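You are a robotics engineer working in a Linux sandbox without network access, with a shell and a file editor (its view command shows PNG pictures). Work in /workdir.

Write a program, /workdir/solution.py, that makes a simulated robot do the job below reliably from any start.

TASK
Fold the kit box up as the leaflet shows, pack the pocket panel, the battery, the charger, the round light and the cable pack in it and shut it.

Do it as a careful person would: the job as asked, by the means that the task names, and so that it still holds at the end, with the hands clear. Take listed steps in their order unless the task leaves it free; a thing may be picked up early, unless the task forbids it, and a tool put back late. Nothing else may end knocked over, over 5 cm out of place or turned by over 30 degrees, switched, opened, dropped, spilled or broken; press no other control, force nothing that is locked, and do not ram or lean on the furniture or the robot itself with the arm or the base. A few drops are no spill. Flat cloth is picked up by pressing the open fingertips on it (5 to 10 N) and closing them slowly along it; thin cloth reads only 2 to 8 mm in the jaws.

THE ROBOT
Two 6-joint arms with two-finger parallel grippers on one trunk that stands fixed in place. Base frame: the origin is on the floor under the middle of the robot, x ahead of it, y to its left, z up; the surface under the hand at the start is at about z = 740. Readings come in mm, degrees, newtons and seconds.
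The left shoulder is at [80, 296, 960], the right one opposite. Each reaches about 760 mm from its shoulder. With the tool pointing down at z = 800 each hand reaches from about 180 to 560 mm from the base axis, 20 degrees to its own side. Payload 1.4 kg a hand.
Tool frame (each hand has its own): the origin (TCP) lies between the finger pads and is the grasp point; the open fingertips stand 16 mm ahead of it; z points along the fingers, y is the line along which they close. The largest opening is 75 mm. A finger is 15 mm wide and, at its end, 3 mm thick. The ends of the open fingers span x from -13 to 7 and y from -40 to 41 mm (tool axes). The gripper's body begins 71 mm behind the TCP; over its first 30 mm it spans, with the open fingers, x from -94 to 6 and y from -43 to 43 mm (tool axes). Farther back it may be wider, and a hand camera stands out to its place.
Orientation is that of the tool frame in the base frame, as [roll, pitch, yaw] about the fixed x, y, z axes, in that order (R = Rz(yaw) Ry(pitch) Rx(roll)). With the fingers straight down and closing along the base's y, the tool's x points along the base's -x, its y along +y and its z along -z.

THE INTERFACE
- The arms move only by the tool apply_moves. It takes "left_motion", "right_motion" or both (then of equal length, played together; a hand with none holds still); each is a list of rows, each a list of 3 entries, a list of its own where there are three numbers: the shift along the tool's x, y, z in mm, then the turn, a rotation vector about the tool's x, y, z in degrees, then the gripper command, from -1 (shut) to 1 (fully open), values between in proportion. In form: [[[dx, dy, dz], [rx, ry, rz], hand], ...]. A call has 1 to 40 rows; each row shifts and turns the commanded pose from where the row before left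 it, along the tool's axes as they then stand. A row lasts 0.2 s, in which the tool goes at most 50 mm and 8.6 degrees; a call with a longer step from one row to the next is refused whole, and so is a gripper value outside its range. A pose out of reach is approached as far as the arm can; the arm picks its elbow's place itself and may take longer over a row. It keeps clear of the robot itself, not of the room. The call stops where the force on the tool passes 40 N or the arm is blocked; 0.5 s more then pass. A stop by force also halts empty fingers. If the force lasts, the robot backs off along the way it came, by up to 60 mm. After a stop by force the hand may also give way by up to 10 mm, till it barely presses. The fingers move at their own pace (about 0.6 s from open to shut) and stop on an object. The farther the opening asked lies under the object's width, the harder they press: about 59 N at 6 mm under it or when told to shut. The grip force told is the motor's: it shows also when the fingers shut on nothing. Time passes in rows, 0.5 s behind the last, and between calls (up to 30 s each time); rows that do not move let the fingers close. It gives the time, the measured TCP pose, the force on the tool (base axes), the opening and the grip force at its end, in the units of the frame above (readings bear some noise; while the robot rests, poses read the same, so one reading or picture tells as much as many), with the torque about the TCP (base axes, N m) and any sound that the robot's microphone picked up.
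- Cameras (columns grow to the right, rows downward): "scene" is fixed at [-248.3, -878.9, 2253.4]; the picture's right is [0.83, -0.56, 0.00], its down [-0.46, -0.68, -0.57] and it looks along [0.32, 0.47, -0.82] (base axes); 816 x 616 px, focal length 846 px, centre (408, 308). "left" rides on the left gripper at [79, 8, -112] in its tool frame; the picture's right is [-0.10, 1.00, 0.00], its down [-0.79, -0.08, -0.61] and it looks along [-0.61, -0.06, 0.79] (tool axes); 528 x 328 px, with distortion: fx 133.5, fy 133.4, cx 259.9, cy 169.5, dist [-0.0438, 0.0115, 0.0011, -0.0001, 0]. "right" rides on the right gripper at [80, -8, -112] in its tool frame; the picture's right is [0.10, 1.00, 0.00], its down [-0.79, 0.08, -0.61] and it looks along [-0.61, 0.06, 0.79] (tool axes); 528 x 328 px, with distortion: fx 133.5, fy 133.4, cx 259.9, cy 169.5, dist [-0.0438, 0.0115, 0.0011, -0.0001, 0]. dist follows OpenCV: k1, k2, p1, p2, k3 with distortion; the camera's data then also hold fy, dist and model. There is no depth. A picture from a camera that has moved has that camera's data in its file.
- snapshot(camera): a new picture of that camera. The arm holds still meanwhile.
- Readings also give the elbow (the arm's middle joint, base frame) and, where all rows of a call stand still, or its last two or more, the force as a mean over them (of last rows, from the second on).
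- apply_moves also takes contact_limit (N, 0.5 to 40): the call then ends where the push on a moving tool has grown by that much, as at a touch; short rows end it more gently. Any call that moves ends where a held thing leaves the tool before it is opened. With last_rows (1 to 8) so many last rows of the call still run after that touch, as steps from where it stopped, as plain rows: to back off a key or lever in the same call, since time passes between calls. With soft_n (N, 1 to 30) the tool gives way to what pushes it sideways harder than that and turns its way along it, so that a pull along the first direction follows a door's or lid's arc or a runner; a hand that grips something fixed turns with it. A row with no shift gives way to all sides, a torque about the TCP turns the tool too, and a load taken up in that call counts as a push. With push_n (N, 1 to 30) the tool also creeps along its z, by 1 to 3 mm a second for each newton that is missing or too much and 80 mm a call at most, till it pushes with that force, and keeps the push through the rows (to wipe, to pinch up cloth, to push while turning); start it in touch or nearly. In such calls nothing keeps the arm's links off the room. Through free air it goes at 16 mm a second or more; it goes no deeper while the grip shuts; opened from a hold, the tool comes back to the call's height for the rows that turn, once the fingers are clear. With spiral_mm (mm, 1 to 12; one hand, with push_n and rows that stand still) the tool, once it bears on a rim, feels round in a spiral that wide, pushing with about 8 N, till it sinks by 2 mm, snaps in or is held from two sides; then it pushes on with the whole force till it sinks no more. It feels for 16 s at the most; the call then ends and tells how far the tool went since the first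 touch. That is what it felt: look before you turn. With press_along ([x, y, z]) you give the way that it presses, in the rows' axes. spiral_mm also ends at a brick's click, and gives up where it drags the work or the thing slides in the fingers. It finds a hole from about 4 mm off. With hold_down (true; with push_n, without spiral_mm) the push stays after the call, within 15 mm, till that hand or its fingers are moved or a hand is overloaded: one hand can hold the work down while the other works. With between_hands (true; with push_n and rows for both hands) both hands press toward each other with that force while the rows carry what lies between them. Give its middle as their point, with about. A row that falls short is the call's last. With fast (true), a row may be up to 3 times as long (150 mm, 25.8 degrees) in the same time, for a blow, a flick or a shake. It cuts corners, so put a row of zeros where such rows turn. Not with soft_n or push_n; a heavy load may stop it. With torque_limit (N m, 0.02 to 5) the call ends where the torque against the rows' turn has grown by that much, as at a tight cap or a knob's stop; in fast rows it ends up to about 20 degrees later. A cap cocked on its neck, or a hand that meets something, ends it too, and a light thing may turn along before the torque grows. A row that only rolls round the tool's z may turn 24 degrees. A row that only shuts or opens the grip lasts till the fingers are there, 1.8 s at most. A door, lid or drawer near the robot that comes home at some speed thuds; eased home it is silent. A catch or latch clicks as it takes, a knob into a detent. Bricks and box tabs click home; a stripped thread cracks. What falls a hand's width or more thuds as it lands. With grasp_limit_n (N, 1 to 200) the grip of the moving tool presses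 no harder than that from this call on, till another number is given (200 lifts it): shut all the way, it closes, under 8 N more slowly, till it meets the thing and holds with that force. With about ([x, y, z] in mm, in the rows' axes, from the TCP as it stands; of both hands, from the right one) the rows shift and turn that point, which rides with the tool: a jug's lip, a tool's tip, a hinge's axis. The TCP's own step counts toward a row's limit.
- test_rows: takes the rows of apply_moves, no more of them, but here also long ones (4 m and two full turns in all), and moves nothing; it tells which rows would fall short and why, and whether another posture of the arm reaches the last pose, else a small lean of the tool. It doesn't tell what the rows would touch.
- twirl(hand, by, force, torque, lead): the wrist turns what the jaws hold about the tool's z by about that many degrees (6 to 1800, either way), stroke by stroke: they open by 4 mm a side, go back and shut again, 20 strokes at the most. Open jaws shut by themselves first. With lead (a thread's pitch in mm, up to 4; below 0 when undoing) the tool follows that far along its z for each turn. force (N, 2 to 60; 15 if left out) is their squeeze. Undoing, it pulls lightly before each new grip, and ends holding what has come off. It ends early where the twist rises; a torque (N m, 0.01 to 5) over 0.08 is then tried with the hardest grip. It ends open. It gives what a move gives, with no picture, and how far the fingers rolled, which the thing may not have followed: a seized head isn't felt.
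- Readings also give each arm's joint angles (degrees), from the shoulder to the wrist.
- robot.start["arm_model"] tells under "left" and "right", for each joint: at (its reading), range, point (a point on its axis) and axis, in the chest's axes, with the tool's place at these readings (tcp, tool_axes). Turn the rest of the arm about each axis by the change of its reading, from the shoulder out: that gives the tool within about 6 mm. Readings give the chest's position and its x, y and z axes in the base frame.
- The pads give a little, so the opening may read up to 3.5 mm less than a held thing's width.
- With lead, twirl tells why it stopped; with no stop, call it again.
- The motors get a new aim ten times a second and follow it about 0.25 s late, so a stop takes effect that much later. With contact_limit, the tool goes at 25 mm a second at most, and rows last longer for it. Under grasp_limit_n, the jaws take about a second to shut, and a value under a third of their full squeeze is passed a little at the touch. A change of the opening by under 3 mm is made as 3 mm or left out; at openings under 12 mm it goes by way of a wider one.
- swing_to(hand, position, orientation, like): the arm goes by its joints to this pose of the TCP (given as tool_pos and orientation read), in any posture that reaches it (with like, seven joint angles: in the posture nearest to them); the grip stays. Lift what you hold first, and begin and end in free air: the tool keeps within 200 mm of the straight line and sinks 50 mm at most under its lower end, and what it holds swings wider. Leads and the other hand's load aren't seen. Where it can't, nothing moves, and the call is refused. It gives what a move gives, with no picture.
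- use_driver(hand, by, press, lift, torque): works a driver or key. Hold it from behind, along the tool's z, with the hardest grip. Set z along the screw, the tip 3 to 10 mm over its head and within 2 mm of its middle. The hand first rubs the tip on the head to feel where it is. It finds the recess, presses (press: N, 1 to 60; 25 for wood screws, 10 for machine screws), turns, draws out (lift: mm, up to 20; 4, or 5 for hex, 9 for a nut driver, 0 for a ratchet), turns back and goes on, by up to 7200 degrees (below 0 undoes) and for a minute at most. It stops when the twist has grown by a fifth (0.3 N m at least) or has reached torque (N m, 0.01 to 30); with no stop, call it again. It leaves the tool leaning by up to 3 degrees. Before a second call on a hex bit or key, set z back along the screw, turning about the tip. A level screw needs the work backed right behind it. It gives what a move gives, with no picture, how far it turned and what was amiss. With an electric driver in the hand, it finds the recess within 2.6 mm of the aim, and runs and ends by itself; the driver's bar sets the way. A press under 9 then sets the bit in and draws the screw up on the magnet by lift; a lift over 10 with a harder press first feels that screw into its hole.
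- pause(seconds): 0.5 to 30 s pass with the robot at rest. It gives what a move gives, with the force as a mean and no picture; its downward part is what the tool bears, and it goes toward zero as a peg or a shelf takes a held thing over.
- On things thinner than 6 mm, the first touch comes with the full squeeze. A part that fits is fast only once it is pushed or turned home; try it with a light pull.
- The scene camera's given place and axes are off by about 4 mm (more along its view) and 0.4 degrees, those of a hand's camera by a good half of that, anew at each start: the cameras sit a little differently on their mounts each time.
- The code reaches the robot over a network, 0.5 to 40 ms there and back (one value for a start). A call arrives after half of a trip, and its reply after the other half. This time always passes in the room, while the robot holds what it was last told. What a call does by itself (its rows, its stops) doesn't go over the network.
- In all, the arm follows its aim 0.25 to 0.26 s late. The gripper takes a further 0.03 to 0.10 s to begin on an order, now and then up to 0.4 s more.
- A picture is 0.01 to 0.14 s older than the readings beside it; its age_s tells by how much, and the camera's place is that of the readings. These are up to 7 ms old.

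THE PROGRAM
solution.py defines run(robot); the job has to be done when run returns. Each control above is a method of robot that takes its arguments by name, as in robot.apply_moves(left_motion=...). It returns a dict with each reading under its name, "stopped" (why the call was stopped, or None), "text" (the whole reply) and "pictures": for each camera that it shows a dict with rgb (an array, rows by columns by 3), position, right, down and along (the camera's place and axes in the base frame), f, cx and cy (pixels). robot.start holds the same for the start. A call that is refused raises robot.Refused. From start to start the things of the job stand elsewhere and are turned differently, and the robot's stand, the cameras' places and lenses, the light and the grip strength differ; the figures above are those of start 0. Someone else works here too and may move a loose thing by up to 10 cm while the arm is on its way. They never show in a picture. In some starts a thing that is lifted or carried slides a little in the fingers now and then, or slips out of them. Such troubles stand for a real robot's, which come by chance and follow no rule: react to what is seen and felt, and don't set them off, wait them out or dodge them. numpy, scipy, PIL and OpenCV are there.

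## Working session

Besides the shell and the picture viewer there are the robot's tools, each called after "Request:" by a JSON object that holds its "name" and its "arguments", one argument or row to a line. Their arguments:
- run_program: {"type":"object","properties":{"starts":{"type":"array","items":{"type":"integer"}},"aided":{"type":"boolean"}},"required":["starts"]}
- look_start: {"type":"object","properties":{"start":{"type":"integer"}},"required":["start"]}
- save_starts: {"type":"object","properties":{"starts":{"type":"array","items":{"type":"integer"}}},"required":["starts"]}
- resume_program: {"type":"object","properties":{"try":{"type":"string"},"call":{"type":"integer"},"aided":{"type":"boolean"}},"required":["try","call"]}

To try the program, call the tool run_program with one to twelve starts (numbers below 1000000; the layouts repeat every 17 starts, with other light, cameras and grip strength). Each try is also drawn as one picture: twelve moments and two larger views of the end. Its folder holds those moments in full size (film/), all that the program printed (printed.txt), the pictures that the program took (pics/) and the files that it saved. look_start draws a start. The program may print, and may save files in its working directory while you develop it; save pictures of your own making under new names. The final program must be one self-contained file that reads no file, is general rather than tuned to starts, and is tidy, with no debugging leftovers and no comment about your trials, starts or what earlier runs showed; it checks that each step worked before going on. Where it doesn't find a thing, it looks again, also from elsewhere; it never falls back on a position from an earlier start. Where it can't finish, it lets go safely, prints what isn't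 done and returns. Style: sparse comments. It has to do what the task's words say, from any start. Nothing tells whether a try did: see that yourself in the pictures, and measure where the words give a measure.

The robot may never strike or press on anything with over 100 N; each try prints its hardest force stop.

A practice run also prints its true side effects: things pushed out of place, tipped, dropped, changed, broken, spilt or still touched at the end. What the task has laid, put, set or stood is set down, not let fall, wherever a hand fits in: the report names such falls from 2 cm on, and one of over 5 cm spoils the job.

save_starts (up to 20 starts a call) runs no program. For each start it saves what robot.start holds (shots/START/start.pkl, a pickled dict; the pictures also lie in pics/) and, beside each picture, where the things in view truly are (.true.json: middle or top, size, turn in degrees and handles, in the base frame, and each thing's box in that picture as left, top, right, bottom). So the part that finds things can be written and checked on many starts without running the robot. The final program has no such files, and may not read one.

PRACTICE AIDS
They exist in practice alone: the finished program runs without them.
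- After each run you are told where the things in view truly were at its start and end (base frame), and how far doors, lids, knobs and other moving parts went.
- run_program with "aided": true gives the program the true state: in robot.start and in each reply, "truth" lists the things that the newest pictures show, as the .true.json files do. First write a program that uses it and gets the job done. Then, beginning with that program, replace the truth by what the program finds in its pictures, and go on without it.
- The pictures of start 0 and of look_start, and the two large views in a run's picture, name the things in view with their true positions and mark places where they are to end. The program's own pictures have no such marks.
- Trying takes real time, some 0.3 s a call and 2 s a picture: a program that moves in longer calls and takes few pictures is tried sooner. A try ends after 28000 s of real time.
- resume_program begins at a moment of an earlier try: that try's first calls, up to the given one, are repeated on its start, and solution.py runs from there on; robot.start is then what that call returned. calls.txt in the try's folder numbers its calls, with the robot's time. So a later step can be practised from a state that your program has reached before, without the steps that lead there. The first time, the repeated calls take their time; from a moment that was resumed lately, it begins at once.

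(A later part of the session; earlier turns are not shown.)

```bash
cd /workdir && cat src/kin.py src/box.py src/ctl.py src/plan.py
```

```text
import re
from collections import Counter
from copy import copy, deepcopy
from functools import partial
from itertools import product

import cv2
import numpy as np
from scipy.interpolate import interp1d
from scipy.spatial import cKDTree
from scipy.spatial.transform import Rotation

HANDS = ('left', 'right')
SIDE = {'left': 1, 'right': -1}
OTHER = {'left': 'right', 'right': 'left'}
TABLE = 740.0
DOWN = np.diag([-1.0, 1.0, -1.0])
EX, EY, EZ = np.eye(3)


def rot(v):
    return cv2.Rodrigues(np.radians(np.asarray(v, float)))[0]


def rotvec(R):
    return Rotation.from_matrix(R).as_rotvec(degrees=True)


def about(axis, angle):
    angle, i, j = np.radians(angle), (axis + 1) % 3, (axis + 2) % 3
    R = np.zeros(np.shape(angle) + (3, 3))
    R[..., axis, axis] = 1
    R[..., i, i] = R[..., j, j] = np.cos(angle)
    R[..., j, i] = np.sin(angle)
    R[..., i, j] = -R[..., j, i]
    return R


rx, ry, rz = (partial(about, axis) for axis in range(3))


def frame(R=None, p=(0, 0, 0)):
    R = np.eye(3) if R is None else R
    T = np.zeros(np.broadcast_shapes(R.shape[:-2], np.shape(p)[:-1]) + (4, 4))
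    T[..., :3, :3], T[..., :3, 3], T[..., 3, 3] = R, p, 1
    return T


def inv(T):
    return frame(T[:3, :3].T, -T[:3, :3].T @ T[:3, 3])


def apply(T, p):
    return np.asarray(p, float) @ T[:3, :3].T + T[:3, 3]


def unit(v):
    return np.asarray(v, float) / np.linalg.norm(v)


def wrap(a):
    return (a + 180) % 360 - 180


def sind(a):
    return np.sin(np.radians(a))


def cosd(a):
    return np.cos(np.radians(a))


def atan2d(y, x):
    return np.degrees(np.arctan2(y, x))


# Joints: base yaw, shoulder, elbow, wrist pitch, wrist yaw, roll; the same signs for both arms.
Q_LOW = np.array([-140, -88, 2, -88, -88, -118.0])
Q_HIGH = np.array([140, 118, 152, 88, 88, 118.0])
WRIST_TO_TCP = np.array([44, 0, 166.3])


def chain(hand, q):
    """Tool pose, and a point and an axis for each joint."""
    q = np.moveaxis(q, -1, 0)
    R1 = rz(q[0])
    p1 = R1[..., 2] * 960 + (60, 300 * SIDE[hand], 0)
    p2 = p1 + R1[..., 0] * 20
    p3 = p2 + (R1 @ ry(q[1]))[..., 2] * 264
    p4 = p3 + R1 @ ry(q[1] + q[2] - 90) @ (245, 0, 60)
    R4 = R1 @ ry(q[1] + q[2] + q[3] - 180)
    p5 = p4 - R4[..., 2] * 74
    R5 = R4 @ rx(q[4])
    R = R5 @ rz(q[5]) @ DOWN
    points = np.stack([p1, p2, p3, p4, p5, p5], -2)
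    axes = np.stack([R1[..., 2], R1[..., 1], R1[..., 1], R1[..., 1], R4[..., 0], R5[..., 2]], -2)
    return frame(R, p5 + R @ WRIST_TO_TCP), points, axes


def fk(hand, q):
    return chain(hand, q)[0]


def ik(hand, T):
    """Joints for a tool pose; beyond the arm's reach the elbow is given as over-stretched."""
    R = T[..., :3, :3]
    x, y, z = np.moveaxis(T[..., :3, 3] - R @ WRIST_TO_TCP - (60, 300 * SIDE[hand], 960), -1, 0)
    yaw = atan2d(y, x)
    M = rz(-yaw) @ R @ DOWN
    pitch = atan2d(M[..., 0, 2], M[..., 2, 2])
    side = -np.degrees(np.arcsin(np.clip(M[..., 1, 2], -1, 1)))
    roll = atan2d(M[..., 1, 0], M[..., 1, 1])
    r, z = np.hypot(x, y) - 20 + 74 * sind(pitch), z + 74 * cosd(pitch)
    d, a, b = np.hypot(r, z), 264.0, np.hypot(245, 60)
    bend = np.degrees(np.arccos(np.clip((d * d - a * a - b * b) / (2 * a * b), -1, 1)))
    shoulder = atan2d(r, z) - atan2d(b * sind(bend), a + b * cosd(bend))
    elbow = bend + atan2d(60, 245) - np.maximum(d - a - b, 0) / 2
    return np.stack([yaw, shoulder, elbow, pitch + 180 - shoulder - elbow, side, roll], -1)


def slack(q):
    """The margin in degrees to the nearest limit of a joint or of the reach."""
    bend = q[..., 2] - 13.8
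    stretch = np.where(bend > 0, 258 * (1 - cosd(bend / 2)), bend) - 1.5
    return np.minimum(np.minimum(q - Q_LOW, Q_HIGH - q).min(-1), stretch)


def read_pose(reply, hand):
    R = Rotation.from_euler('xyz', reply[hand + '_orientation'], degrees=True).as_matrix()
    return frame(R, reply[hand + '_tool_pos'])


def between(A, B, t):
    R = A[:3, :3] @ rot(rotvec(A[:3, :3].T @ B[:3, :3]) * t)
    return frame(R, A[:3, 3] * (1 - t) + B[:3, 3] * t)


def gap(A, B):
    return np.linalg.norm(A[:3, 3] - B[:3, 3]), np.linalg.norm(rotvec(A[:3, :3].T @ B[:3, :3]))


# The blank, in its own frame: x across, y toward the front wall, z up from the table.
CARD = 3.0


def both_halves(half):
    return half + [(-x, y) for x, y in half[::-1]]


def blank_panels():
    """name: (parent, point on the crease, axis of folding, outline)."""
    panels = {
        'base': (None, None, None, both_halves([(101.5, -91.5), (101.5, 91.5)])),
        'front': ('base', (0, 91.5), EX, both_halves([(102.8, 91.5), (102.8, 144.5)])),
        'top': ('front', (0, 144.5), EX, both_halves([(99, 144.5), (98.8, 151.5)])),
        'inner': ('top', (0, 151.5), EX, both_halves(
            [(98.8, 151.5), (96.2, 203), (73.5, 203), (73, 206), (40, 206), (39.5, 203)])),
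        'back': ('base', (0, -91.5), -EX, both_halves([(101.5, -144.5), (101.5, -91.5)])),
        'lid': ('back', (0, -144.5), -EX, both_halves([(97, -317.7), (97, -144.5)])),
        'flap': ('lid', (0, -317.7), -EX, both_halves([(80.4, -363.2), (92.8, -317.7)])),
    }
    for s, tag in ((1, '+'), (-1, '-')):
        def put(name, parent, point, axis, outline):
            panels[name + tag] = (parent, (s * point[0], point[1]), axis, [(s * x, y) for x, y in outline])
        put('side', 'base', (101.5, 0), -s * EY, [(101.5, -88.3), (154.6, -88.3), (154.6, 88.3), (101.5, 88.3)])
        for e, name in ((1, 'fear'), (-1, 'bear')):
            ear = [(105.5, 88.3), (152.8, 88.3), (152.8, 129), (142.7, 148.5), (105.5, 148.5)]
            put(name, 'side' + tag, (128, e * 88.3), e * EX, [(x, e * y) for x, y in ear])
        put('wing', 'lid', (97, -230), -s * EY, [(97, -311.5), (142.4, -294.4), (142.4, -201), (130, -176.3),
                                                 (113.8, -157.6), (97, -151)])
    for name, (parent, point, axis, outline) in panels.items():
        outline = np.array(outline, float)
        if cv2.contourArea(outline.astype('f4'), True) < 0:
            outline = outline[::-1]
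        panels[name] = (parent, point and np.array([*point, CARD / 2]), axis, outline)
    return panels


PANELS = blank_panels()
NAMES = list(PANELS)
CREASES = NAMES[1:]


def panel_poses(angles):
    poses = {'base': np.eye(4)}
    for name, angle in zip(CREASES, angles):
        parent, point, axis, _ = PANELS[name]
        R = rot(axis * angle)
        poses[name] = poses[parent] @ frame(R, point - R @ point)
    return poses


def posed(**angles):
    return panel_poses([angles.get(name, 0) for name in CREASES])


def outline_samples(step=4.0):
    points, normals, owner = [], [], []
    for k, name in enumerate(NAMES):
        outline = PANELS[name][3]
        for a, b in zip(outline, np.roll(outline, -1, 0)):
            length = np.linalg.norm(b - a)
            d = (b - a) / length
            if length > 12:
                for t in np.linspace(4, length - 4, int((length - 8) / step) + 1):
                    points.append([*(a + d * t), 0])
                    normals.append([d[1], -d[0], 0])
                    owner.append(k)
    return np.array(points), np.array(normals), np.array(owner)


EDGE_POINTS, EDGE_NORMALS, EDGE_OWNER = outline_samples()
RIMS = {name: np.insert(np.vstack(np.linspace(outline, np.roll(outline, -1, 0), 10, False, axis=1)), 2, CARD / 2, 1)
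        for name, (*_, outline) in PANELS.items()}


def inside(outline, p):
    a, b = outline, np.roll(outline, -1, 0)
    x, y = p[:, :1], p[:, 1:2]
    crossing = (a[:, 1] > y) != (b[:, 1] > y)
    at = a[:, 0] + (y - a[:, 1]) * (b[:, 0] - a[:, 0]) / (b[:, 1] - a[:, 1] + 1e-9)
    return (crossing & (x < at)).sum(1) % 2 == 1


def cast(poses, rays):
    """For rays from the origin of the poses' frame: the first panel that each meets (-1: none), and how far."""
    which, far = np.full(len(rays), -1), np.full(len(rays), np.inf)
    for k, T in enumerate(poses):
        origin, d = inv(T)[:3, 3], rays @ T[:3, :3]
        for z in (0, CARD):
            t = (z - origin[2]) / (d[:, 2] + 1e-12)
            hit = (t > 0) & (t < far)
            hit[hit] = inside(PANELS[NAMES[k]][3], origin + d[hit] * t[hit, None])
            which[hit], far[hit] = k, t[hit]
    return which, far


class Failed(Exception):
    pass


# Degrees that a joint yields for one N m: in its motor, and unread behind it.
GIVE = np.degrees(1 / np.array([300, 350, 300, 13, 13, 10.0]))
FLEX = np.array([0.03, 0.03, 0.05, 0.35, 0.8, 0.8])
TIP = np.array([0, 0, 16.0])


class Station:
    """Where a point of the tool stands, how the tool is turned and opened, and the force that the point exerts."""

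    def __init__(self, place, R, opening, force=(0, 0, 0), point=TIP):
        self.place, self.R, self.opening, self.force, self.point = (
            np.asarray(v, float) for v in (place, R, opening, force, point))

    def pose(self):
        return frame(self.R, self.place - (self.R @ self.point[..., None])[..., 0])

    def but(self, **changes):
        return Station(**{**vars(self), **changes})

    def within(self, T):
        return self.but(place=apply(T, self.place), R=T[:3, :3] @ self.R, force=self.force @ T[:3, :3].T)

    def raised(self, by):
        return self.but(place=self.place + by * EZ, force=0 * self.force)

    def toward(self, goal, t):
        mixed = {key: value + (vars(goal)[key] - value) * t for key, value in vars(self).items()}
        return Station(**mixed).but(R=self.R @ rot(rotvec(self.R.T @ goal.R) * t))


def stack(stations):
    return Station(**{key: [vars(s)[key] for s in stations] for key in vars(stations[0])})


def postures(world, hand, station):
    """The joints as they stand at a station, and as they must be commanded for its force."""
    q = world.joints_for(hand, station.pose())
    T, points, axes = chain(hand, q)
    at = T[..., :3, 3] + (T[..., :3, :3] @ station.point[..., None])[..., 0]
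    torques = (np.cross(at[..., None, :] - points, station.force[..., None, :]) * axes).sum(-1) / 1000
    return q, q + torques * (GIVE + FLEX)


class Arms:
    """Moves the tools to true poses, by way of the world's picture of the arms' errors."""

    def __init__(self, robot, world):
        self.robot, self.world, self.reply = robot, world, robot.start
        self.command = {h: read_pose(self.reply, h) for h in HANDS}
        self.opening = {h: min(75.0, self.width(h)) for h in HANDS}
        self.settled = {h: 1 for h in HANDS}
        self.station = {h: None for h in HANDS}
        self.heard, self.rows_sent = '', 0

    def joints(self, hand):
        q = ik(hand, read_pose(self.reply, hand))
        return q - FLEX / GIVE * (self.commanded(hand) - q)

    def commanded(self, hand):
        return ik(hand, self.command[hand])

    def pose(self, hand):
        return self.world.tool(hand, self.joints(hand))

    def aim(self, hand):
        if self.station[hand]:
            return self.station[hand]
        T = self.world.tool(hand, self.commanded(hand))
        return Station(apply(T, TIP), T[:3, :3], self.opening[hand])

    def miss(self, hand):
        """How far the working point stands from its station."""
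        aim = self.aim(hand)
        return apply(self.pose(hand), aim.point) - aim.place

    def force(self, hand):
        return np.array(self.reply[hand + '_ft_force'])

    def width(self, hand):
        return self.reply[hand + '_grip_width']

    def picture(self, camera):
        data = self.robot.snapshot(camera=camera)['pictures'][camera]
        return Picture(camera, data, self.joints(camera) if camera in HANDS else None)

    def wait(self, seconds):
        self.reply = self.robot.pause(seconds=seconds)
        self.heard += self.reply.get('heard') or ''

    def play(self, tracks, free=False, **options):
        """tracks: for each hand, a commanded pose and an opening for each row. True if all rows ran."""
        count = len(next(iter(tracks.values())))
        size = int(np.ceil(count / np.ceil(count / 40)))
        for first in range(0, count, size):
            motions, self.rows_sent = {}, first
            for hand, track in tracks.items():
                rows = motions[hand + '_motion'] = []
                for T, opening in track[first:first + size]:
                    D, grip = inv(self.command[hand]) @ T, float(np.clip(opening / 37.5 - 1, -1, 1))
                    rows.append([D[:3, 3].tolist(), rotvec(D[:3, :3]).tolist(), grip])
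                    self.command[hand], self.opening[hand] = T, float(opening)
                self.station[hand] = None
            self.reply = self.robot.apply_moves(**motions, **options)
            self.heard += self.reply.get('heard') or ''
            self.robot.log[-1][2]['cmd'] = dict(self.command)  # DEV
            short = [h for h in HANDS if any(key.startswith(h + ' hand out of reach') for key in self.reply)]
            if short or self.reply['stopped']:
                print('!!', self.robot.n, self.reply['stopped'], [v for k, v in self.reply.items() if 'out of reach' in k])  # DEV
                for hand in tracks if self.reply['stopped'] else short:
                    self.command[hand], self.settled[hand] = read_pose(self.reply, hand), 1
                return False
        for hand in tracks if free else ():
            self.settled[hand] = min(self.settled[hand] + 1, 8)
            self.command[hand] = between(self.command[hand], read_pose(self.reply, hand), 1 / self.settled[hand])
        return True

    def move(self, paths, step=12.0, yielding=False, **options):
        """paths: for each hand, as many stations to pass on straight lines.

        Card that yields between the fingers reads as a lost grip; with yielding, the move then goes on.
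        """
        rows = {h: [self.aim(h)] for h in paths}
        for goals in zip(*paths.values()):
            starts, count = [rows[h][-1] for h in paths], 1
            for start, goal in zip(starts, goals):
                shift, turn = gap(start.pose(), goal.pose())
                change = np.linalg.norm(goal.force - start.force)
                count = max(count, np.ceil(shift / step), np.ceil(max(turn / 8, shift / 40) + change / 5))
            for hand, start, goal in zip(paths, starts, goals):
                rows[hand] += [start.toward(goal, t / count) for t in np.arange(1, count + 1)]
        tracks = {}
        for hand in paths:
            stations = stack(rows[hand][1:])
            q = postures(self.world, hand, stations)[1]
            if slack(q).min() < -1:
                print('reach', hand, q[slack(q).argmin()], stations.place[slack(q).argmin()])  # DEV
                raise Failed(f'the {hand} hand does not reach')
            tracks[hand] = list(zip(fk(hand, q), stations.opening))
        if self.play(tracks, **options):
            self.station.update({h: paths[h][-1] for h in paths})
            return True
        if yielding and (stop := re.search(r'row (\d+).*left the tool', self.reply['stopped'] or '')):
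            rest = {h: rows[h][self.rows_sent + int(stop[1]) + 1:] or rows[h][-1:] for h in paths}
            return self.move(rest, step, yielding, **options)
        return False

    def swing(self, routes, openings, step=50.0, turn=15.0):
        """Through free air, along these finely spaced joint angles."""
        shifts = [np.linalg.norm(np.diff(fk(h, q)[:, :3, 3], axis=0), axis=1) / step for h, q in routes.items()]
        turns = [np.linalg.norm(np.diff(q, axis=0), axis=1) / turn for q in routes.values()]
        clock = np.r_[0, np.cumsum(np.max(shifts + turns, 0) + 1e-6)]
        count = int(clock[-1] + 3)
        speed = np.minimum(np.minimum(np.arange(count), np.arange(count)[::-1]) + 1, 3)
        times = np.cumsum(speed) / speed.sum() * clock[-1]
        tracks = {h: [(T, openings[h]) for T in fk(h, interp1d(clock, q, axis=0)(times))] for h, q in routes.items()}
        return self.play(tracks, free=True, fast=True)


def hand_balls():
    """x, y, z, radius, and the finger that the ball rides on."""
    balls = [(-46, 0, -115, 34, 0), (-44, 0, -166, 43, 0), (84, 0, -118, 24, 0), (45, 0, -120, 15, 0),
             (12, 0, -118, 15, 0)]
    for s in (-1, 1):
        balls += [(0, s, 11, 6, s), (-4, 3 * s, -5, 10, s), (-12, 5 * s, -28, 17, s), (-12, 13 * s, -55, 17, s),
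                  (-45, 12 * s, -52, 18, s), (-78, 12 * s, -62, 17, s), (-16, 26 * s, -82, 22, 0),
                  (-74, 26 * s, -82, 22, 0)]
    return np.array(balls, float)


HAND_BALLS = hand_balls()
RADII = np.r_[HAND_BALLS[:, 3], 42, 45, 38, 38, 38, 38, 45, 43, 43, 43, 43, 48]
REST = {h: np.array([SIDE[h] * 25, 10, 100, 70, 0, 0.0]) for h in HANDS}
ROUTE_STEPS = 32


def told_body(hand, q, opening):
    """Centres of the balls that cover a hand and its arm, as the robot takes them to be."""
    T, points, axes = chain(hand, q)
    local = HAND_BALLS[:, :3] + np.multiply.outer(opening, np.outer(HAND_BALLS[:, 4], EY / 2))
    gripper = local @ np.swapaxes(T[..., :3, :3], -1, -2) + T[..., None, :3, 3]
    motor = points[..., 4:5, :] + 68 * axes[..., 4:5, :]
    forearm = np.linspace(points[..., 3, :], points[..., 2, :], 5, endpoint=False, axis=-2)
    upper_arm = np.linspace(points[..., 2, :], points[..., 1, :], 6, axis=-2)
    return np.concatenate([gripper, motor, forearm, upper_arm], -2)


def body(world, hand, q, opening):
    beyond, foot = world.arm_errors(hand, q)
    return apply(foot, told_body(hand, q + beyond, opening))


def room_between(a, b):
    squares = (a * a).sum(-1)[..., None] + (b * b).sum(-1)[..., None, :] - 2 * a @ np.swapaxes(b, -1, -2)
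    return (np.sqrt(abs(squares)) - RADII[:, None] - RADII).min((-1, -2))


def room_to_trunk(balls):
    plate = np.linalg.norm(np.maximum(abs(balls - (0, 0, 826)) - (162, 433, 31), 0), axis=-1)
    shoulders = np.linalg.norm(abs(balls) - np.clip(balls, (60, 300, 860), (60, 300, 960)), axis=-1) - 63
    return (np.minimum(plate, shoulders) - RADII)[..., :-4].min(-1)


def room_around(balls, points):
    """The gap from a body to these points, to the table and to the robot's trunk."""
    table = np.where(RADII > 12, balls[..., 2] - TABLE + 6, np.inf)
    things = cKDTree(points).query(balls, distance_upper_bound=90)[0] if len(points) else np.inf
    return np.minimum((np.minimum(table, things) - RADII).min(-1), room_to_trunk(balls))


def shortfall(value, wanted):
    """A cost that reaches 10 where nothing is left of the wanted margin."""
    return 10 * np.square(np.maximum(1 - value / wanted, 0))


def panel_samples(step=10.0):
    samples = {}
    for name, (_, _, _, outline) in PANELS.items():
        low, high = outline.min(0) + 0.5, outline.max(0) - 0.5
        grid = np.meshgrid(*[np.linspace(a, b, int((b - a) / step) + 2) for a, b in zip(low, high)], [CARD / 2])
        grid = np.stack(grid, -1).reshape(-1, 3)
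        samples[name] = grid[inside(outline, grid)]
    return samples


PANEL_SAMPLES = panel_samples()


def card_points(world, without=(), **folds):
    """Points on the card that stands up, with some folds at other angles than now."""
    poses = panel_poses([folds.get(name, world.fold(name)) for name in CREASES])
    points = np.vstack([apply(poses[name], PANEL_SAMPLES[name]) for name in NAMES if name not in without])
    return apply(world.box(), points[points[:, 2] > 9])


def leanings(tilts, roll_step=45, heading_step=30):
    """Tool orientations that lean to all sides by these angles and are rolled all round, and their tilts."""
    leans = [(tilt, heading) for tilt in tilts for heading in (range(0, 360, heading_step) if tilt else (0,))]
    pairs = [(rot(rz(heading) @ EY * tilt) @ rz(roll) @ DOWN, tilt)
             for tilt, heading in leans for roll in range(0, 360, roll_step)]
    return tuple(np.array(column) for column in zip(*pairs))


def hardship(world, hand, stations, points, spare=0):
    """The cost of standing at each station for want of reach, room or table, and the body there."""
    q, command = postures(world, hand, stations)
    balls = body(world, hand, q, stations.opening)
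    margin = np.minimum(slack(q), slack(command))
    margin = np.minimum(margin, room_to_trunk(told_body(hand, command, stations.opening)) - 4)
    room = room_around(balls, points) + spare
    unborne = (stations.place[..., 2] < TABLE + 4.3) & (stations.place[..., 0] < world.table_edge + 12)
    return shortfall(margin, 12) + shortfall(room, 12) + 50 * ((margin < 1) | unborne) + 20 * (room < 3), balls


def detours(hand, a, b):
    """Corners of joint paths from a to b: straight, lifted, and by way of places all over the table."""
    def lifted(q):
        higher = ik(hand, frame(None, np.outer(np.linspace(0, 80, 5), EZ)) @ fk(hand, q))
        return higher[max(np.flatnonzero(slack(higher) > 3), default=0)]

    yaw, reach, height = np.mgrid[-75:76:15, 250:501:80, 90:291:100].reshape(3, -1)
    places = rz(yaw)[..., 0] * reach[:, None] + np.outer(TABLE + height, EZ) + (60, 300 * SIDE[hand], 0)
    vias = ik(hand, frame(rz(yaw) @ ry((height - 70) / 7) @ DOWN, places))
    vias = np.vstack([vias[slack(vias) > 3], REST[hand]])
    vias[:, 5] = (a[5] + b[5]) / 2
    c, d = lifted(a), lifted(b)
    hoists = [(0, -up, bend, 0, 0, 0) for up, bend in ((0, 0), (10, 0), (20, 0), (28, 0), (30, 25))]
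    return ([(a, *via, b) for via in [[], *vias[:, None]]] + [(a, c, via, d, b) for via in vias]
            + [(a, c, c + i, d + j, d, b) for i, j in product(hoists, hoists) if min(slack(c + i), slack(d + j)) > 0])


def route_options(world, hand, start, goal, opening, points, load):
    """The best few paths of one arm, each with the arm's body along it, its cost and its length."""
    paths, lengths = [], []
    for corners in detours(hand, start, goal):
        way = np.r_[0, np.cumsum(abs(np.diff(corners, axis=0) * (2, 2, 2, 1, 1, 1)).max(1) + 1e-3)]
        paths.append(interp1d(way, corners, axis=0)(np.linspace(0, way[-1], ROUTE_STEPS)))
        lengths.append(way[-1] / 300)
    q, length = np.array(paths), np.array(lengths)
    balls = body(world, hand, q, opening)
    room, cost = room_around(balls, points), 0
    if load is not None:
        T = world.tool(hand, q)
        carried = load @ np.swapaxes(T[..., :3, :3], -1, -2) + T[..., None, :3, 3]
        height = carried[..., 2].min(-1) - TABLE
        room = np.min([room, height, cKDTree(points).query(carried)[0].min(-1) - 5], 0)
        cost = height.max(1) / 150
    cost += shortfall(room, 25).mean(1) * length * 3 + shortfall(room, 10).max(1)
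    order = np.argsort(cost + length)
    if cost[order[0]] > 6: print('route', hand, load is not None, room[order[0]].argmin(), round(room[order[0]].min()), fk(hand, q[order[0], room[order[0]].argmin()])[:3, 3].round())  # DEV
    aside = order[np.argsort(-SIDE[hand] * balls[order, ROUTE_STEPS // 2, 0, 1] / 100 + (cost + length)[order])]
    return [(q[i], balls[i], cost[i], length[i]) for i in {*order[:3], *aside[:2]}]


def find_routes(world, starts, goals, openings, points, loads):
    """Joint paths for both arms that keep clear of the points and of each other."""
    options = [route_options(world, h, starts[h], goals.get(h, starts[h]), openings[h], points, loads.get(h)) for h in HANDS]
    steps = np.arange(ROUTE_STEPS)
    early, late = np.r_[steps, 0 * steps + steps[-1]], np.r_[0 * steps, steps]
    plans = []
    for (qa, a, cost_a, length_a), (qb, b, cost_b, length_b) in product(*options):
        for i, j in ((steps, steps), (early, late), (late, early)):
            length = max(length_a, length_b) + min(length_a, length_b) * (0.3 if i is j else 1)
            plans.append((cost_a + cost_b + length + shortfall(room_between(a[i], b[j]).min(), 35), qa[i], qb[j]))
    cost, *routes = min(plans, key=lambda plan: plan[0])
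    if cost > 6: print('route cost', round(cost, 1))  # DEV
    return {h: q for h, q in zip(HANDS, routes) if h in goals or np.ptp(q, axis=0).max() > 1}
```

```bash
cd /workdir && cat src/est.py src/see.py
```

```text
def small(v):
    return frame(rot(v[3:6]), v[:3])


def camera_mount(hand):
    s = SIDE[hand]
    right, along = unit([-0.0973 * s, 0.9953, 0]), unit([-0.6091, -0.05955 * s, 0.7908])
    return frame(np.array([right, np.cross(along, right), along]).T, (79.5, 7.85 * s, -112))


class Picture:
    def __init__(self, camera, data, q=None):
        self.camera, self.q = camera, q
        self.rgb = cv2.GaussianBlur(data['rgb'].astype('f4'), (0, 0), 0.6)
        u, _, v = np.linalg.svd(np.array([data['right'], data['down'], data['along']]).T)
        self.given = frame(u @ v, data['position'])
        self.focal = np.array([data['f'], data.get('fy', data['f'])])
        self.centre = np.array([data['cx'], data['cy']]) - 0.5
        self.dist = np.array(data.get('dist', np.zeros(5)), float)
        warm = warmth(self.rgb)
        self.cardness = np.select([warm > 0.17, warm < -0.05, self.rgb[..., 2] > 110], [1, -1, -0.4])

    def project(self, X):
        z = np.maximum(X[..., 2], 1e-3)
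        x, y = X[..., 0] / z, X[..., 1] / z
        k1, k2, p1, p2, k3 = self.dist
        r = np.minimum(x * x + y * y, 9)
        d = 1 + r * (k1 + r * (k2 + r * k3))
        bent = [x * d + 2 * p1 * x * y + p2 * (r + 2 * x * x), y * d + p1 * (r + 2 * y * y) + 2 * p2 * x * y]
        return np.stack(bent, -1) * self.focal + self.centre

    def rays(self, pixels):
        X = np.concatenate([(pixels - self.centre) / self.focal, np.ones(pixels.shape[:-1] + (1,))], -1)
        for _ in range(8 if self.dist.any() else 0):
            X[..., :2] += 0.8 * (pixels - self.project(X)) / self.focal
        return X / np.linalg.norm(X, axis=-1, keepdims=True)

    def shows(self, pixels, border=3):
        return ((pixels > border) & (pixels < np.array(self.rgb.shape[1::-1]) - 1 - border)).all(-1)

    def sample(self, pixels):
        return cv2.remap(self.rgb, pixels.astype('f4'), None, cv2.INTER_LINEAR)


def warmth(rgb):
    return (rgb[..., 0] - rgb[..., 2]) / (rgb[..., 0] + rgb[..., 2] + 10)


class World:
    """A Kalman filter over the errors of both arms and all cameras, the box's pose and its folds."""
    ARM = {'left': slice(0, 28), 'right': slice(28, 56)}
    SCENE, BOX, FOLDS = slice(56, 62), slice(62, 68), slice(68, 82)
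    # joint offsets, play, sag, the arm's foot, the camera's mount
    PLAY = np.array([0.15, 0.04, 0.04, 0.08, 0.12, 0.2])
    ARM_SPREAD = np.r_[1.5, 1.5, 1.5, 3, 3, 3, PLAY, 0.08, 0.1, 0.3, 0.5, 6, 6, 6, 1, 1, 1, 3, 2, 3, 0.3, 0.3, 0.3]
    SAG = np.array([0.03, 0.05, 0.35, 0.8])
    MASSES = np.array([1.47, 0.98, 0.47, 1.1])

    def __init__(self):
        self.x, self.table_edge = np.zeros(82), 0.0
        spread = np.r_[self.ARM_SPREAD, self.ARM_SPREAD, 4, 4, 9, 0.35, 0.35, 0.35, np.zeros(20)]
        self.P = np.diag(spread ** 2 + 1e-6)

    def arm_errors(self, hand, q, x=None):
        """What the joints truly stand beyond their readings, and how the arm's foot is displaced."""
        e = (self.x if x is None else x)[self.ARM[hand]]
        T, points, axes = chain(hand, q)
        gripper = T[..., None, :3, :] @ (-44, 0, -105, 1)
        centres = np.concatenate([(points[..., 1:3, :] + points[..., 2:4, :]) / 2, points[..., 4:5, :], gripper], -2)
        beyond = np.zeros_like(q) + e[:6] + e[6:12]
        for j in range(1, 5):
            lever = self.MASSES[j - 1:] @ (centres[..., j - 1:, :] - points[..., j:j + 1, :])
            torque = 9.81e-3 * (lever[..., 0] * axes[..., j, 1] - lever[..., 1] * axes[..., j, 0])
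            beyond[..., j] += (self.SAG[j - 1] + e[11 + j]) * torque
        foot = frame(None, (60, 300 * SIDE[hand], 960))
        return beyond, foot @ small(e[16:22]) @ inv(foot)

    def tool(self, hand, q, x=None):
        beyond, foot = self.arm_errors(hand, q, x)
        return foot @ fk(hand, q + beyond)

    def joints_for(self, hand, T):
        """The readings at which the tool truly is at T."""
        q = ik(hand, T)
        for _ in range(2):
            beyond, foot = self.arm_errors(hand, q)
            q = ik(hand, inv(foot) @ T) - beyond
        return q

    def camera(self, pic, x=None):
        x = self.x if x is None else x
        if pic.camera == 'scene':
            return pic.given @ small(x[self.SCENE])
        return self.tool(pic.camera, pic.q, x) @ small(x[self.ARM[pic.camera]][22:]) @ camera_mount(pic.camera)

    def box(self, x=None):
        b = (self.x if x is None else x)[self.BOX]
        return frame(rz(b[5]) @ rot((b[3], b[4], 0)), b[:3] + (0, 0, TABLE))

    def put_box(self, pose):
        self.x[self.BOX][[0, 1, 5]] = *pose[:2, 3], atan2d(pose[1, 0], pose[0, 0])

    def fold(self, name):
        return self.x[self.FOLDS][CREASES.index(name)]

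    def reset(self, index, value, spread):
        index = np.arange(82)[index]
        self.x[index] = value
        self.P[index, :] = 0
        self.P[:, index] = 0
        self.P[index, index] = np.square(spread) + 1e-6

    def expect(self, name, angle, spread):
        self.reset(self.FOLDS.start + CREASES.index(name), angle, spread)

    def loosen(self, shift, turn, fold=0.0):
        self.P[self.BOX, self.BOX] += np.diag(np.square([shift, shift, 0, 0, 0, turn]))
        self.P[self.FOLDS, self.FOLDS] += np.diag(np.square(fold * (self.x[self.FOLDS] > 5)))

    def forget_play(self, hand):
        start = self.ARM[hand].start
        self.reset(slice(start + 6, start + 12), 0, self.PLAY)

    def regain(self, pictures, unsure):
        """Search for the box's pose and for these folds by its silhouette. True if they come out far off."""
        views = [(pic, inv(self.camera(pic))) for pic in pictures]

        def score(x):
            return sum(coverage(pic, camera @ self.box(x), x[self.FOLDS]) for pic, camera in views)

        def best_of(moves, margin):
            trials = [self.x + move for move in moves]
            scores = list(map(score, trials))
            if max(scores) <= score(self.x) + margin:
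                return False
            self.x = trials[np.argmax(scores)]
            return True

        shifts = np.eye(82)[self.BOX][[0, 1, 5]] * [[1], [1], [0.3]]
        shifts, before = np.vstack([shifts, -shifts]), self.x
        for size in (40, 20, 10, 5, 2):
            while best_of(size * shifts, 5):
                pass
        self.loosen(8, 2.5)
        for name in unsure:
            turns = np.outer(np.arange(-10, 116, 5) - self.fold(name), np.eye(82)[self.FOLDS][CREASES.index(name)])
            if best_of(turns[abs(turns.sum(1)) > 8], 0.004 * abs(score(self.x)) + 50):
                self.expect(name, self.fold(name), 8)
        return abs(self.x - before).max() > 8

    def update(self, pictures, unsure):
        """Take in pictures, starting from what is known or from a new search, whichever explains more edges."""
        afresh = deepcopy(self)
        counts = list(map(self.absorb, pictures))
        if afresh.regain(pictures, unsure):
            other = list(map(afresh.absorb, pictures))
            if abs(afresh.x - self.x).max() > 6: print('REGAIN' if sum(other) > sum(counts) + 10 else 'regain', counts, other, afresh.x[self.BOX][[0, 1, 5]].round(), [(n, round(afresh.fold(n))) for n in unsure if abs(afresh.fold(n) - self.fold(n)) > 6])  # DEV
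            if sum(other) > sum(counts) + 10:
                self.x, self.P, counts = afresh.x, afresh.P, other
        return counts

    def view(self, pic):
        """The box in the camera's frame, and how that pose and the folds change with the state."""
        M = inv(self.camera(pic)) @ self.box()
        G = np.zeros((20, 82))
        G[6:, self.FOLDS] = np.eye(14)
        for i in np.r_[self.ARM.get(pic.camera, self.SCENE), self.BOX]:
            x = self.x.copy()
            x[i] += 0.01
            D = inv(M) @ inv(self.camera(pic, x)) @ self.box(x)
            G[:6, i] = np.r_[D[:3, 3], np.degrees([D[2, 1], D[0, 2], D[1, 0]])] / 0.01
        return M, G

    def absorb(self, pic, reach=None):
        """Fit the box's outline to a picture. Gives the number of edge points that agree."""
        M, G = self.view(pic)
        S = G @ self.P @ G.T + 1e-8 * np.eye(20)
        fit = fit_outline(pic, M, self.x[self.FOLDS], S, reach)
        if fit is None:
            return 0
        pose, folds, information, pull, count = fit
        prior = self.x.copy()
        for _ in range(2):
            D = inv(M) @ pose
            miss = np.r_[D[:3, 3], rotvec(D[:3, :3]), folds - self.x[self.FOLDS]] + G @ (self.x - prior)
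            gain = self.P @ G.T @ np.linalg.inv(np.eye(20) + information @ G @ self.P @ G.T)
            self.x = prior + gain @ (information @ miss + pull)
            P = self.P - gain @ information @ G @ self.P
            M, G = self.view(pic)
        self.P = (P + P.T) / 2
        if pic.camera in HANDS:
            self.forget_play(pic.camera)
        return count


def coverage(pic, M, folds):
    """How many more pixels of card than of background lie within the box's silhouette."""
    mask = np.zeros(pic.rgb.shape[:2], 'u1')
    for name, T in panel_poses(folds).items():
        X = apply(M @ T, RIMS[name])
        if (X[:, 2] > 5).any():
            cv2.fillPoly(mask, [pic.project(X[X[:, 2] > 5]).round().astype('i4')], 1)
    return pic.cardness[mask > 0].sum()


def visible_edges(pic, M, folds):
    """Outline points that the camera sees: pixels, outward normals, what lies behind, and their derivatives."""
    local = panel_poses(folds)
    poses = np.array([M @ local[name] for name in NAMES])
    R, t = poses[EDGE_OWNER, :3, :3], poses[EDGE_OWNER, :3, 3]
    X = np.einsum('nij,nj->ni', R, EDGE_POINTS) + t
    out, up = np.einsum('nij,nj->ni', R, EDGE_NORMALS), R[:, :, 2]
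    from_above, rim_seen = ((X + up * CARD / 2) * up).sum(1) < 0, (X * out).sum(1) < 0
    X = X + up * np.where(rim_seen, np.where(from_above, 1, CARD - 1), np.where(from_above, CARD, 0))[:, None]
    u = pic.project(X)
    keep = (X[:, 2] > 15) & pic.shows(u)
    X, u, out, up, from_above, owner = (a[keep] for a in (X, u, out, up, from_above, EDGE_OWNER))
    along = pic.project(X + 0.3 * np.cross(up, out)) - u
    n = along[:, ::-1] * (-1, 1) * np.where(from_above, 1, -1)[:, None]
    n /= np.linalg.norm(n, axis=1, keepdims=True) + 1e-12
    behind, far = cast(poses, pic.rays(np.vstack([u + 1.5 * n, u + 3.5 * n, u - 0.5 * n])))
    behind, far = behind.reshape(3, -1), far.reshape(3, -1)
    seen = far.min(0) > np.linalg.norm(X, axis=1) - 6
    slope = np.stack([((pic.project(X + 0.1 * e) - u) * n).sum(1) * 10 for e in np.eye(3)], 1)
    J = np.zeros((len(X), 20))
    J[:, :3] = slope @ M[:3, :3]
    J[:, 3:6] = np.radians(np.cross(X - M[:3, 3], slope)) @ M[:3, :3]
    for k, name in enumerate(NAMES):
        own = owner == k
        while name != 'base':
            parent, point, axis, _ = PANELS[name]
            T = poses[NAMES.index(name)]
            J[own, 5 + NAMES.index(name)] = np.radians(np.cross(X[own] - apply(T, point), slope[own]) @ T[:3, :3] @ axis)
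            name = parent
    return u[seen], n[seen], behind[:2].max(0)[seen], J[seen], owner[seen]


def find_edges(pic, u, n, reach):
    """Along each normal, the offset of the step from card to table, and whether there is one."""
    s = np.arange(-reach - 3, reach + 3.01, 0.5)
    rgb = pic.sample(u[:, None] + s[None, :, None] * n[:, None])
    colour, warm = rgb[..., 0] - rgb[..., 2], warmth(rgb)
    step = (colour[:, 5:-7] - colour[:, 7:-5]) * ((warm[:, :-12] > 0.1) & (warm[:, 12:] < -0.05))
    best, top = step.argmax(1), step.max(1)
    near = abs(np.arange(step.shape[1]) - best[:, None]) < 4
    weight = np.clip(step - 0.6 * top[:, None], 0, None) * near
    return weight @ s[6:-6] / (weight.sum(1) + 1e-9), top > 6


def fit_outline(pic, M, folds, S, reach):
    prior = np.linalg.inv(S)
    d = np.zeros(20)
    for _ in range(12):
        u, n, behind, J, _ = visible_edges(pic, M @ small(d), folds + d[6:])
        u, n, J = u[behind < 0], n[behind < 0], J[behind < 0]
        if len(u) < 12:
            return None
        if reach is None:
            reach = np.clip(2.5 * np.percentile(np.sqrt(((J @ S) * J).sum(1)), 85), 4, 30)
        e, found = find_edges(pic, u, n, round(reach))
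        J, e = J[found], e[found]
        move = np.zeros(20)
        for _ in range(8):
            w = 1 / (1 + ((e - J @ move) / max(0.5, reach / 5)) ** 2) ** 2 / 0.8 ** 2
            information = J.T @ (J * w[:, None])
            move = np.linalg.solve(information + prior, J.T @ (w * e) - prior @ d)
        d += move
        if reach <= 2.5:
            break
        reach = max(2.5, reach * 0.7)
    count = int((abs(e - J @ move) < 0.8).sum())
    if count < max(12, 0.6 * len(e)):
        return None
    return M @ small(d), folds + d[6:], information, prior @ d, count


CELL = 4.0
MAP = np.stack(np.meshgrid(np.arange(60, 900, CELL), np.arange(-700, 700, CELL), [TABLE], indexing='ij'), -1)[:, :, 0]


def colours_at(world, pic, points):
    """What a picture shows at a sheet of points; black where they are out of its view."""
    X = apply(inv(world.camera(pic)), points)
    pixels = pic.project(X)
    return pic.sample(np.where((pic.shows(pixels, 1) & (X[..., 2] > 10))[..., None], pixels, -9))


def best_placing(evidence, stencil, yaws):
    """Where on the map a stencil, a function of x and y, agrees best with the evidence; and how well."""
    span = np.arange(-400, 401, CELL)
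    square = np.stack(np.meshgrid(span, span, indexing='ij'), -1)
    best = (-np.inf,)
    for yaw in yaws:
        kernel = stencil(square @ rz(yaw)[:2, :2]).astype('f4')
        scores = cv2.filter2D(evidence.astype('f4'), -1, kernel, borderType=cv2.BORDER_CONSTANT) / abs(kernel).sum()
        cell = np.unravel_index(scores.argmax(), scores.shape)
        best = max(best, (scores[cell], *MAP[cell][:2], yaw))
    return best


def blank_stencil():
    shape = np.zeros((1200, 1200), 'u1')
    for *_, outline in PANELS.values():
        cv2.fillPoly(shape, [np.round(outline[:, ::-1] + 600).astype('i4')], 1)
    shape = 2.0 * shape - cv2.dilate(shape, np.ones((61, 61), 'u1'))
    return lambda p: shape[tuple(np.moveaxis(p + 600, -1, 0).astype(int))]


def calibrate(pictures):
    """Find the flat blank, and with its outline the errors of the cameras and arms."""
    warm = np.array([warmth(colours_at(World(), pic, MAP)) for pic in pictures])
    card, table = (warm > 0.17).sum(0), (warm < -0.05).sum(0)
    score, x, y, yaw = best_placing((card - table) / (card + table + 1), blank_stencil(), range(-180, 180, 4))
    best = (0, None)
    for first in range(0, len(pictures), 3) if score > 0.4 else ():
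        world, waiting = World(), pictures[first:] + pictures[:first]
        world.reset(World.BOX, (x, y, 0, 0, 0, yaw), (15, 15, 0, 0, 0, 3))
        for _ in range(2):
            waiting = [pic for pic in waiting if not world.absorb(pic)]
        best = max(best, (len(pictures) - len(waiting), world), key=lambda pair: pair[0])
        if best[0] > 0.8 * len(pictures):
            break
    print('blank', round(score, 2), x, y, yaw, first, best[0], end=' ')  # DEV
    return best[1] if best[0] > 0.5 * len(pictures) else None


# Width, length and height.
ITEMS = {'pocket panel': (52, 110, 16), 'battery': (38, 68, 19), 'charger': (40, 56, 18),
         'round light': (48, 48, 18), 'cable pack': (36, 60, 18)}


def table_colour(world, pictures):
    rgb = np.array([colours_at(world, pic, MAP[60:180, 50:300]) for pic in pictures])
    return np.median(rgb[warmth(rgb) < -0.05], axis=0)


def classify(rgb, table):
    """Masks of what each colour may belong to, judged against the table's colour in the same camera."""
    r, light, b = np.moveaxis(np.log((rgb + 3) / (table + 3)), -1, 0)
    red, blue = r - light, b - light
    return {
        'table': (abs(red) < 0.08) & (abs(blue + 0.015) < 0.065) & (light > -0.9),
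        'card': (abs(red - 0.35) < 0.07) & (abs(blue + 0.43) < 0.1),
        'paper': (abs(red - 0.2) < 0.06) & (abs(blue + 0.18) < 0.06) & (light > -0.2),
        'pocket panel': (blue - red > 0.1) & (blue > 0.08) & (abs(light + 0.65) < 0.55),
        'battery': (red < 0.08) & (red + blue < -0.3) & (blue < -0.2),
        'charger': (red > 0.46) & (blue < -0.55 * red),
        'round light': (abs(red - 0.19) < 0.08) & (abs(blue + 0.3) < 0.1) & (light > np.where(blue < -1.37 * red, -0.4, 0.3)),
        'cable pack': (red > 0.55) & (blue > -0.4 * red),
    }


def item_outline(name):
    width, length, _ = ITEMS[name]
    if width == length:
        return rz(np.arange(0, 360, 20)) @ EX * width / 2
    return np.array([(-1, -1, 0), (1, -1, 0), (1, 1, 0), (-1, 1, 0)]) * (width / 2, length / 2, 0)


def spot_item(world, pictures, tables, name, area, floor):
    """The cell of the area where the pictures agree on a patch of the item's colour and size, if any."""
    width, length, height = ITEMS[name]
    masks = [classify(colours_at(world, pic, MAP + (floor + height) * EZ), tables[pic.camera]) for pic in pictures]
    own, table, card = (np.sum([mask[kind] for mask in masks], 0) for kind in (name, 'table', 'card'))
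    radius = CELL * np.hypot(*np.mgrid[-26:27, -26:27])
    core, ring = radius < width / 2, abs(radius - np.hypot(width, length) / 2 - 25) < 10
    scores = cv2.filter2D(own / np.maximum(own + table + card, 1), -1, core / core.sum() - 3 * ring / ring.sum())
    scores = scores * area * np.sqrt(cv2.blur(own.astype(float), (7, 7)))
    return MAP[np.unravel_index(scores.argmax(), scores.shape)] + floor * EZ if scores.max() > 0.1 else None


def best_turn(match):
    """The best score of a match over all turns of an item and all places in a millimetre map, and that pose."""
    def fit(yaw):
        scores = match(yaw)
        _, score, _, (y, x) = cv2.minMaxLoc(scores)
        return score, yaw, (x - len(scores) // 2, y - len(scores) // 2, 0)

    _, yaw, _ = max(map(fit, range(0, 180, 6)))
    score, yaw, shift = max(map(fit, range(yaw - 4, yaw + 5)))
    return score, frame(rz(yaw), shift)


def match_silhouette(evidence, eye, name, yaw):
    top = item_outline(name) @ rz(yaw).T
    corners = np.vstack([top, top + (eye - top) * ITEMS[name][2] / eye[2]])[:, 1::-1] + 80
    kernel = cv2.fillConvexPoly(np.zeros((161, 161), 'f4'), cv2.convexHull((16 * corners).astype('i4')), 1, shift=4)
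    return cv2.matchTemplate(evidence, kernel / kernel.sum(), cv2.TM_CCORR)


def ridges(grey):
    return np.clip(cv2.GaussianBlur(grey, (0, 0), 1.2) - cv2.GaussianBlur(grey, (0, 0), 3.5), -0.15, 0.15)


def match_cells(seen, yaw):
    """The pocket panel is matched by the white lines round its cells, as glare can wash its colour out."""
    x, y = np.moveaxis(abs(np.moveaxis(np.mgrid[-62:63, -62:63], 0, -1) @ rz(yaw)[:2, :2]), -1, 0)
    zones = (x > 26) | (y > 55.5), (x > 23.7) | (y > 53.3), (x > 20.5) | (y > 48.5) | ((y + 1) % 16.5 < 2)
    kernel = ridges(np.select(zones, (0.1, -0.1, 0.5)).astype('f4'))
    return cv2.matchTemplate(seen, kernel / np.square(kernel).sum(), cv2.TM_CCORR)


def hidden_by_box(world, pic, sheet):
    camera = inv(world.camera(pic))
    rays = apply(camera, sheet[::5, ::5])
    _, far = cast([camera @ world.box() @ T for T in panel_poses(world.x[World.FOLDS]).values()], rays.reshape(-1, 3))
    hidden = cv2.dilate((far < 1).reshape(rays.shape[:2]).astype('u1'), np.ones((3, 3), 'u1'))
    return cv2.resize(hidden, sheet.shape[:2]) > 0


def find_item(world, pictures, tables, name, area, floor=0.0, guess=None):
    """The pose of an item's underside, from the picture that shows it best; None if it is not in the area."""
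    middle = spot_item(world, pictures, tables, name, area, floor)
    if middle is None and guess is None:
        return None
    middle = np.array([*(guess if middle is None else middle)[:2], TABLE + floor])
    span, views = np.arange(-125.0, 126), []
    sheet = middle + np.stack(np.meshgrid(span, span, [ITEMS[name][2]], indexing='ij'), -1)[:, :, 0]
    for pic in pictures:
        rgb, eye = colours_at(world, pic, sheet), world.camera(pic)[:3, 3] - middle
        if name == 'pocket panel':
            score, pose = best_turn(partial(match_cells, ridges(np.log(rgb[..., 0] + 20))))
            views.append((score, score, pose))
        else:
            masks = classify(rgb, tables[pic.camera])
            own = cv2.morphologyEx(masks[name].astype('f4'), cv2.MORPH_CLOSE, np.ones((9, 9), 'u1'))
            ground = masks['table'] | masks['card'] & ~hidden_by_box(world, pic, sheet)
            evidence = cv2.GaussianBlur(own - (ground & (own == 0)), (0, 0), 1.5)
            score, pose = best_turn(partial(match_silhouette, evidence, eye, name))
            views.append((score * abs(evidence[75:-75, 75:-75]).mean() ** 3 * pic.focal[0] * eye[2] / (eye @ eye), score, pose))
    _, score, pose = max(views, key=lambda view: view[0])
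    print(name[:5], round(score, 2), end=' ')  # DEV
    return frame(None, middle) @ pose if score > (0.5 if name == 'pocket panel' else 0.22) else None


def leaflet_stencil(p):
    x, y = p[..., 0], abs(p[..., 1])
    return 2.0 * ((x > 0) & (x < 20) & (y < 210)) - ((x > -24) & (x < 20) & (y < 250))


def find_surroundings(world, pictures, tables):
    """The part of the map that is table top, and points on the leaflet."""
    masks = [classify(colours_at(world, pic, MAP), tables[pic.camera]) for pic in pictures]
    table, card, paper = (np.sum([mask[kind] for mask in masks], 0) for kind in ('table', 'card', 'paper'))
    score, x, y, yaw = best_placing((paper - table - card) / (paper + table + card + 1), leaflet_stencil, range(-45, 46))
    print('leaflet', round(score, 2), x, y, yaw, end=' ')  # DEV
    board = np.array([(0, across, up) for across in range(-210, 211, 14) for up in range(0, 301, 15)])
    top = table + card >= 2
    xs, ys = np.flatnonzero(top.mean(1) > 0.35), np.flatnonzero(top.mean(0) > 0.35)
    top[:] = False
    top[xs[0]:xs[-1] + 1, ys[0]:ys[-1] + 1] = True
    return top, apply(frame(rz(yaw) @ ry(21), (x, y, TABLE)), board) if score > 0.25 else None
```

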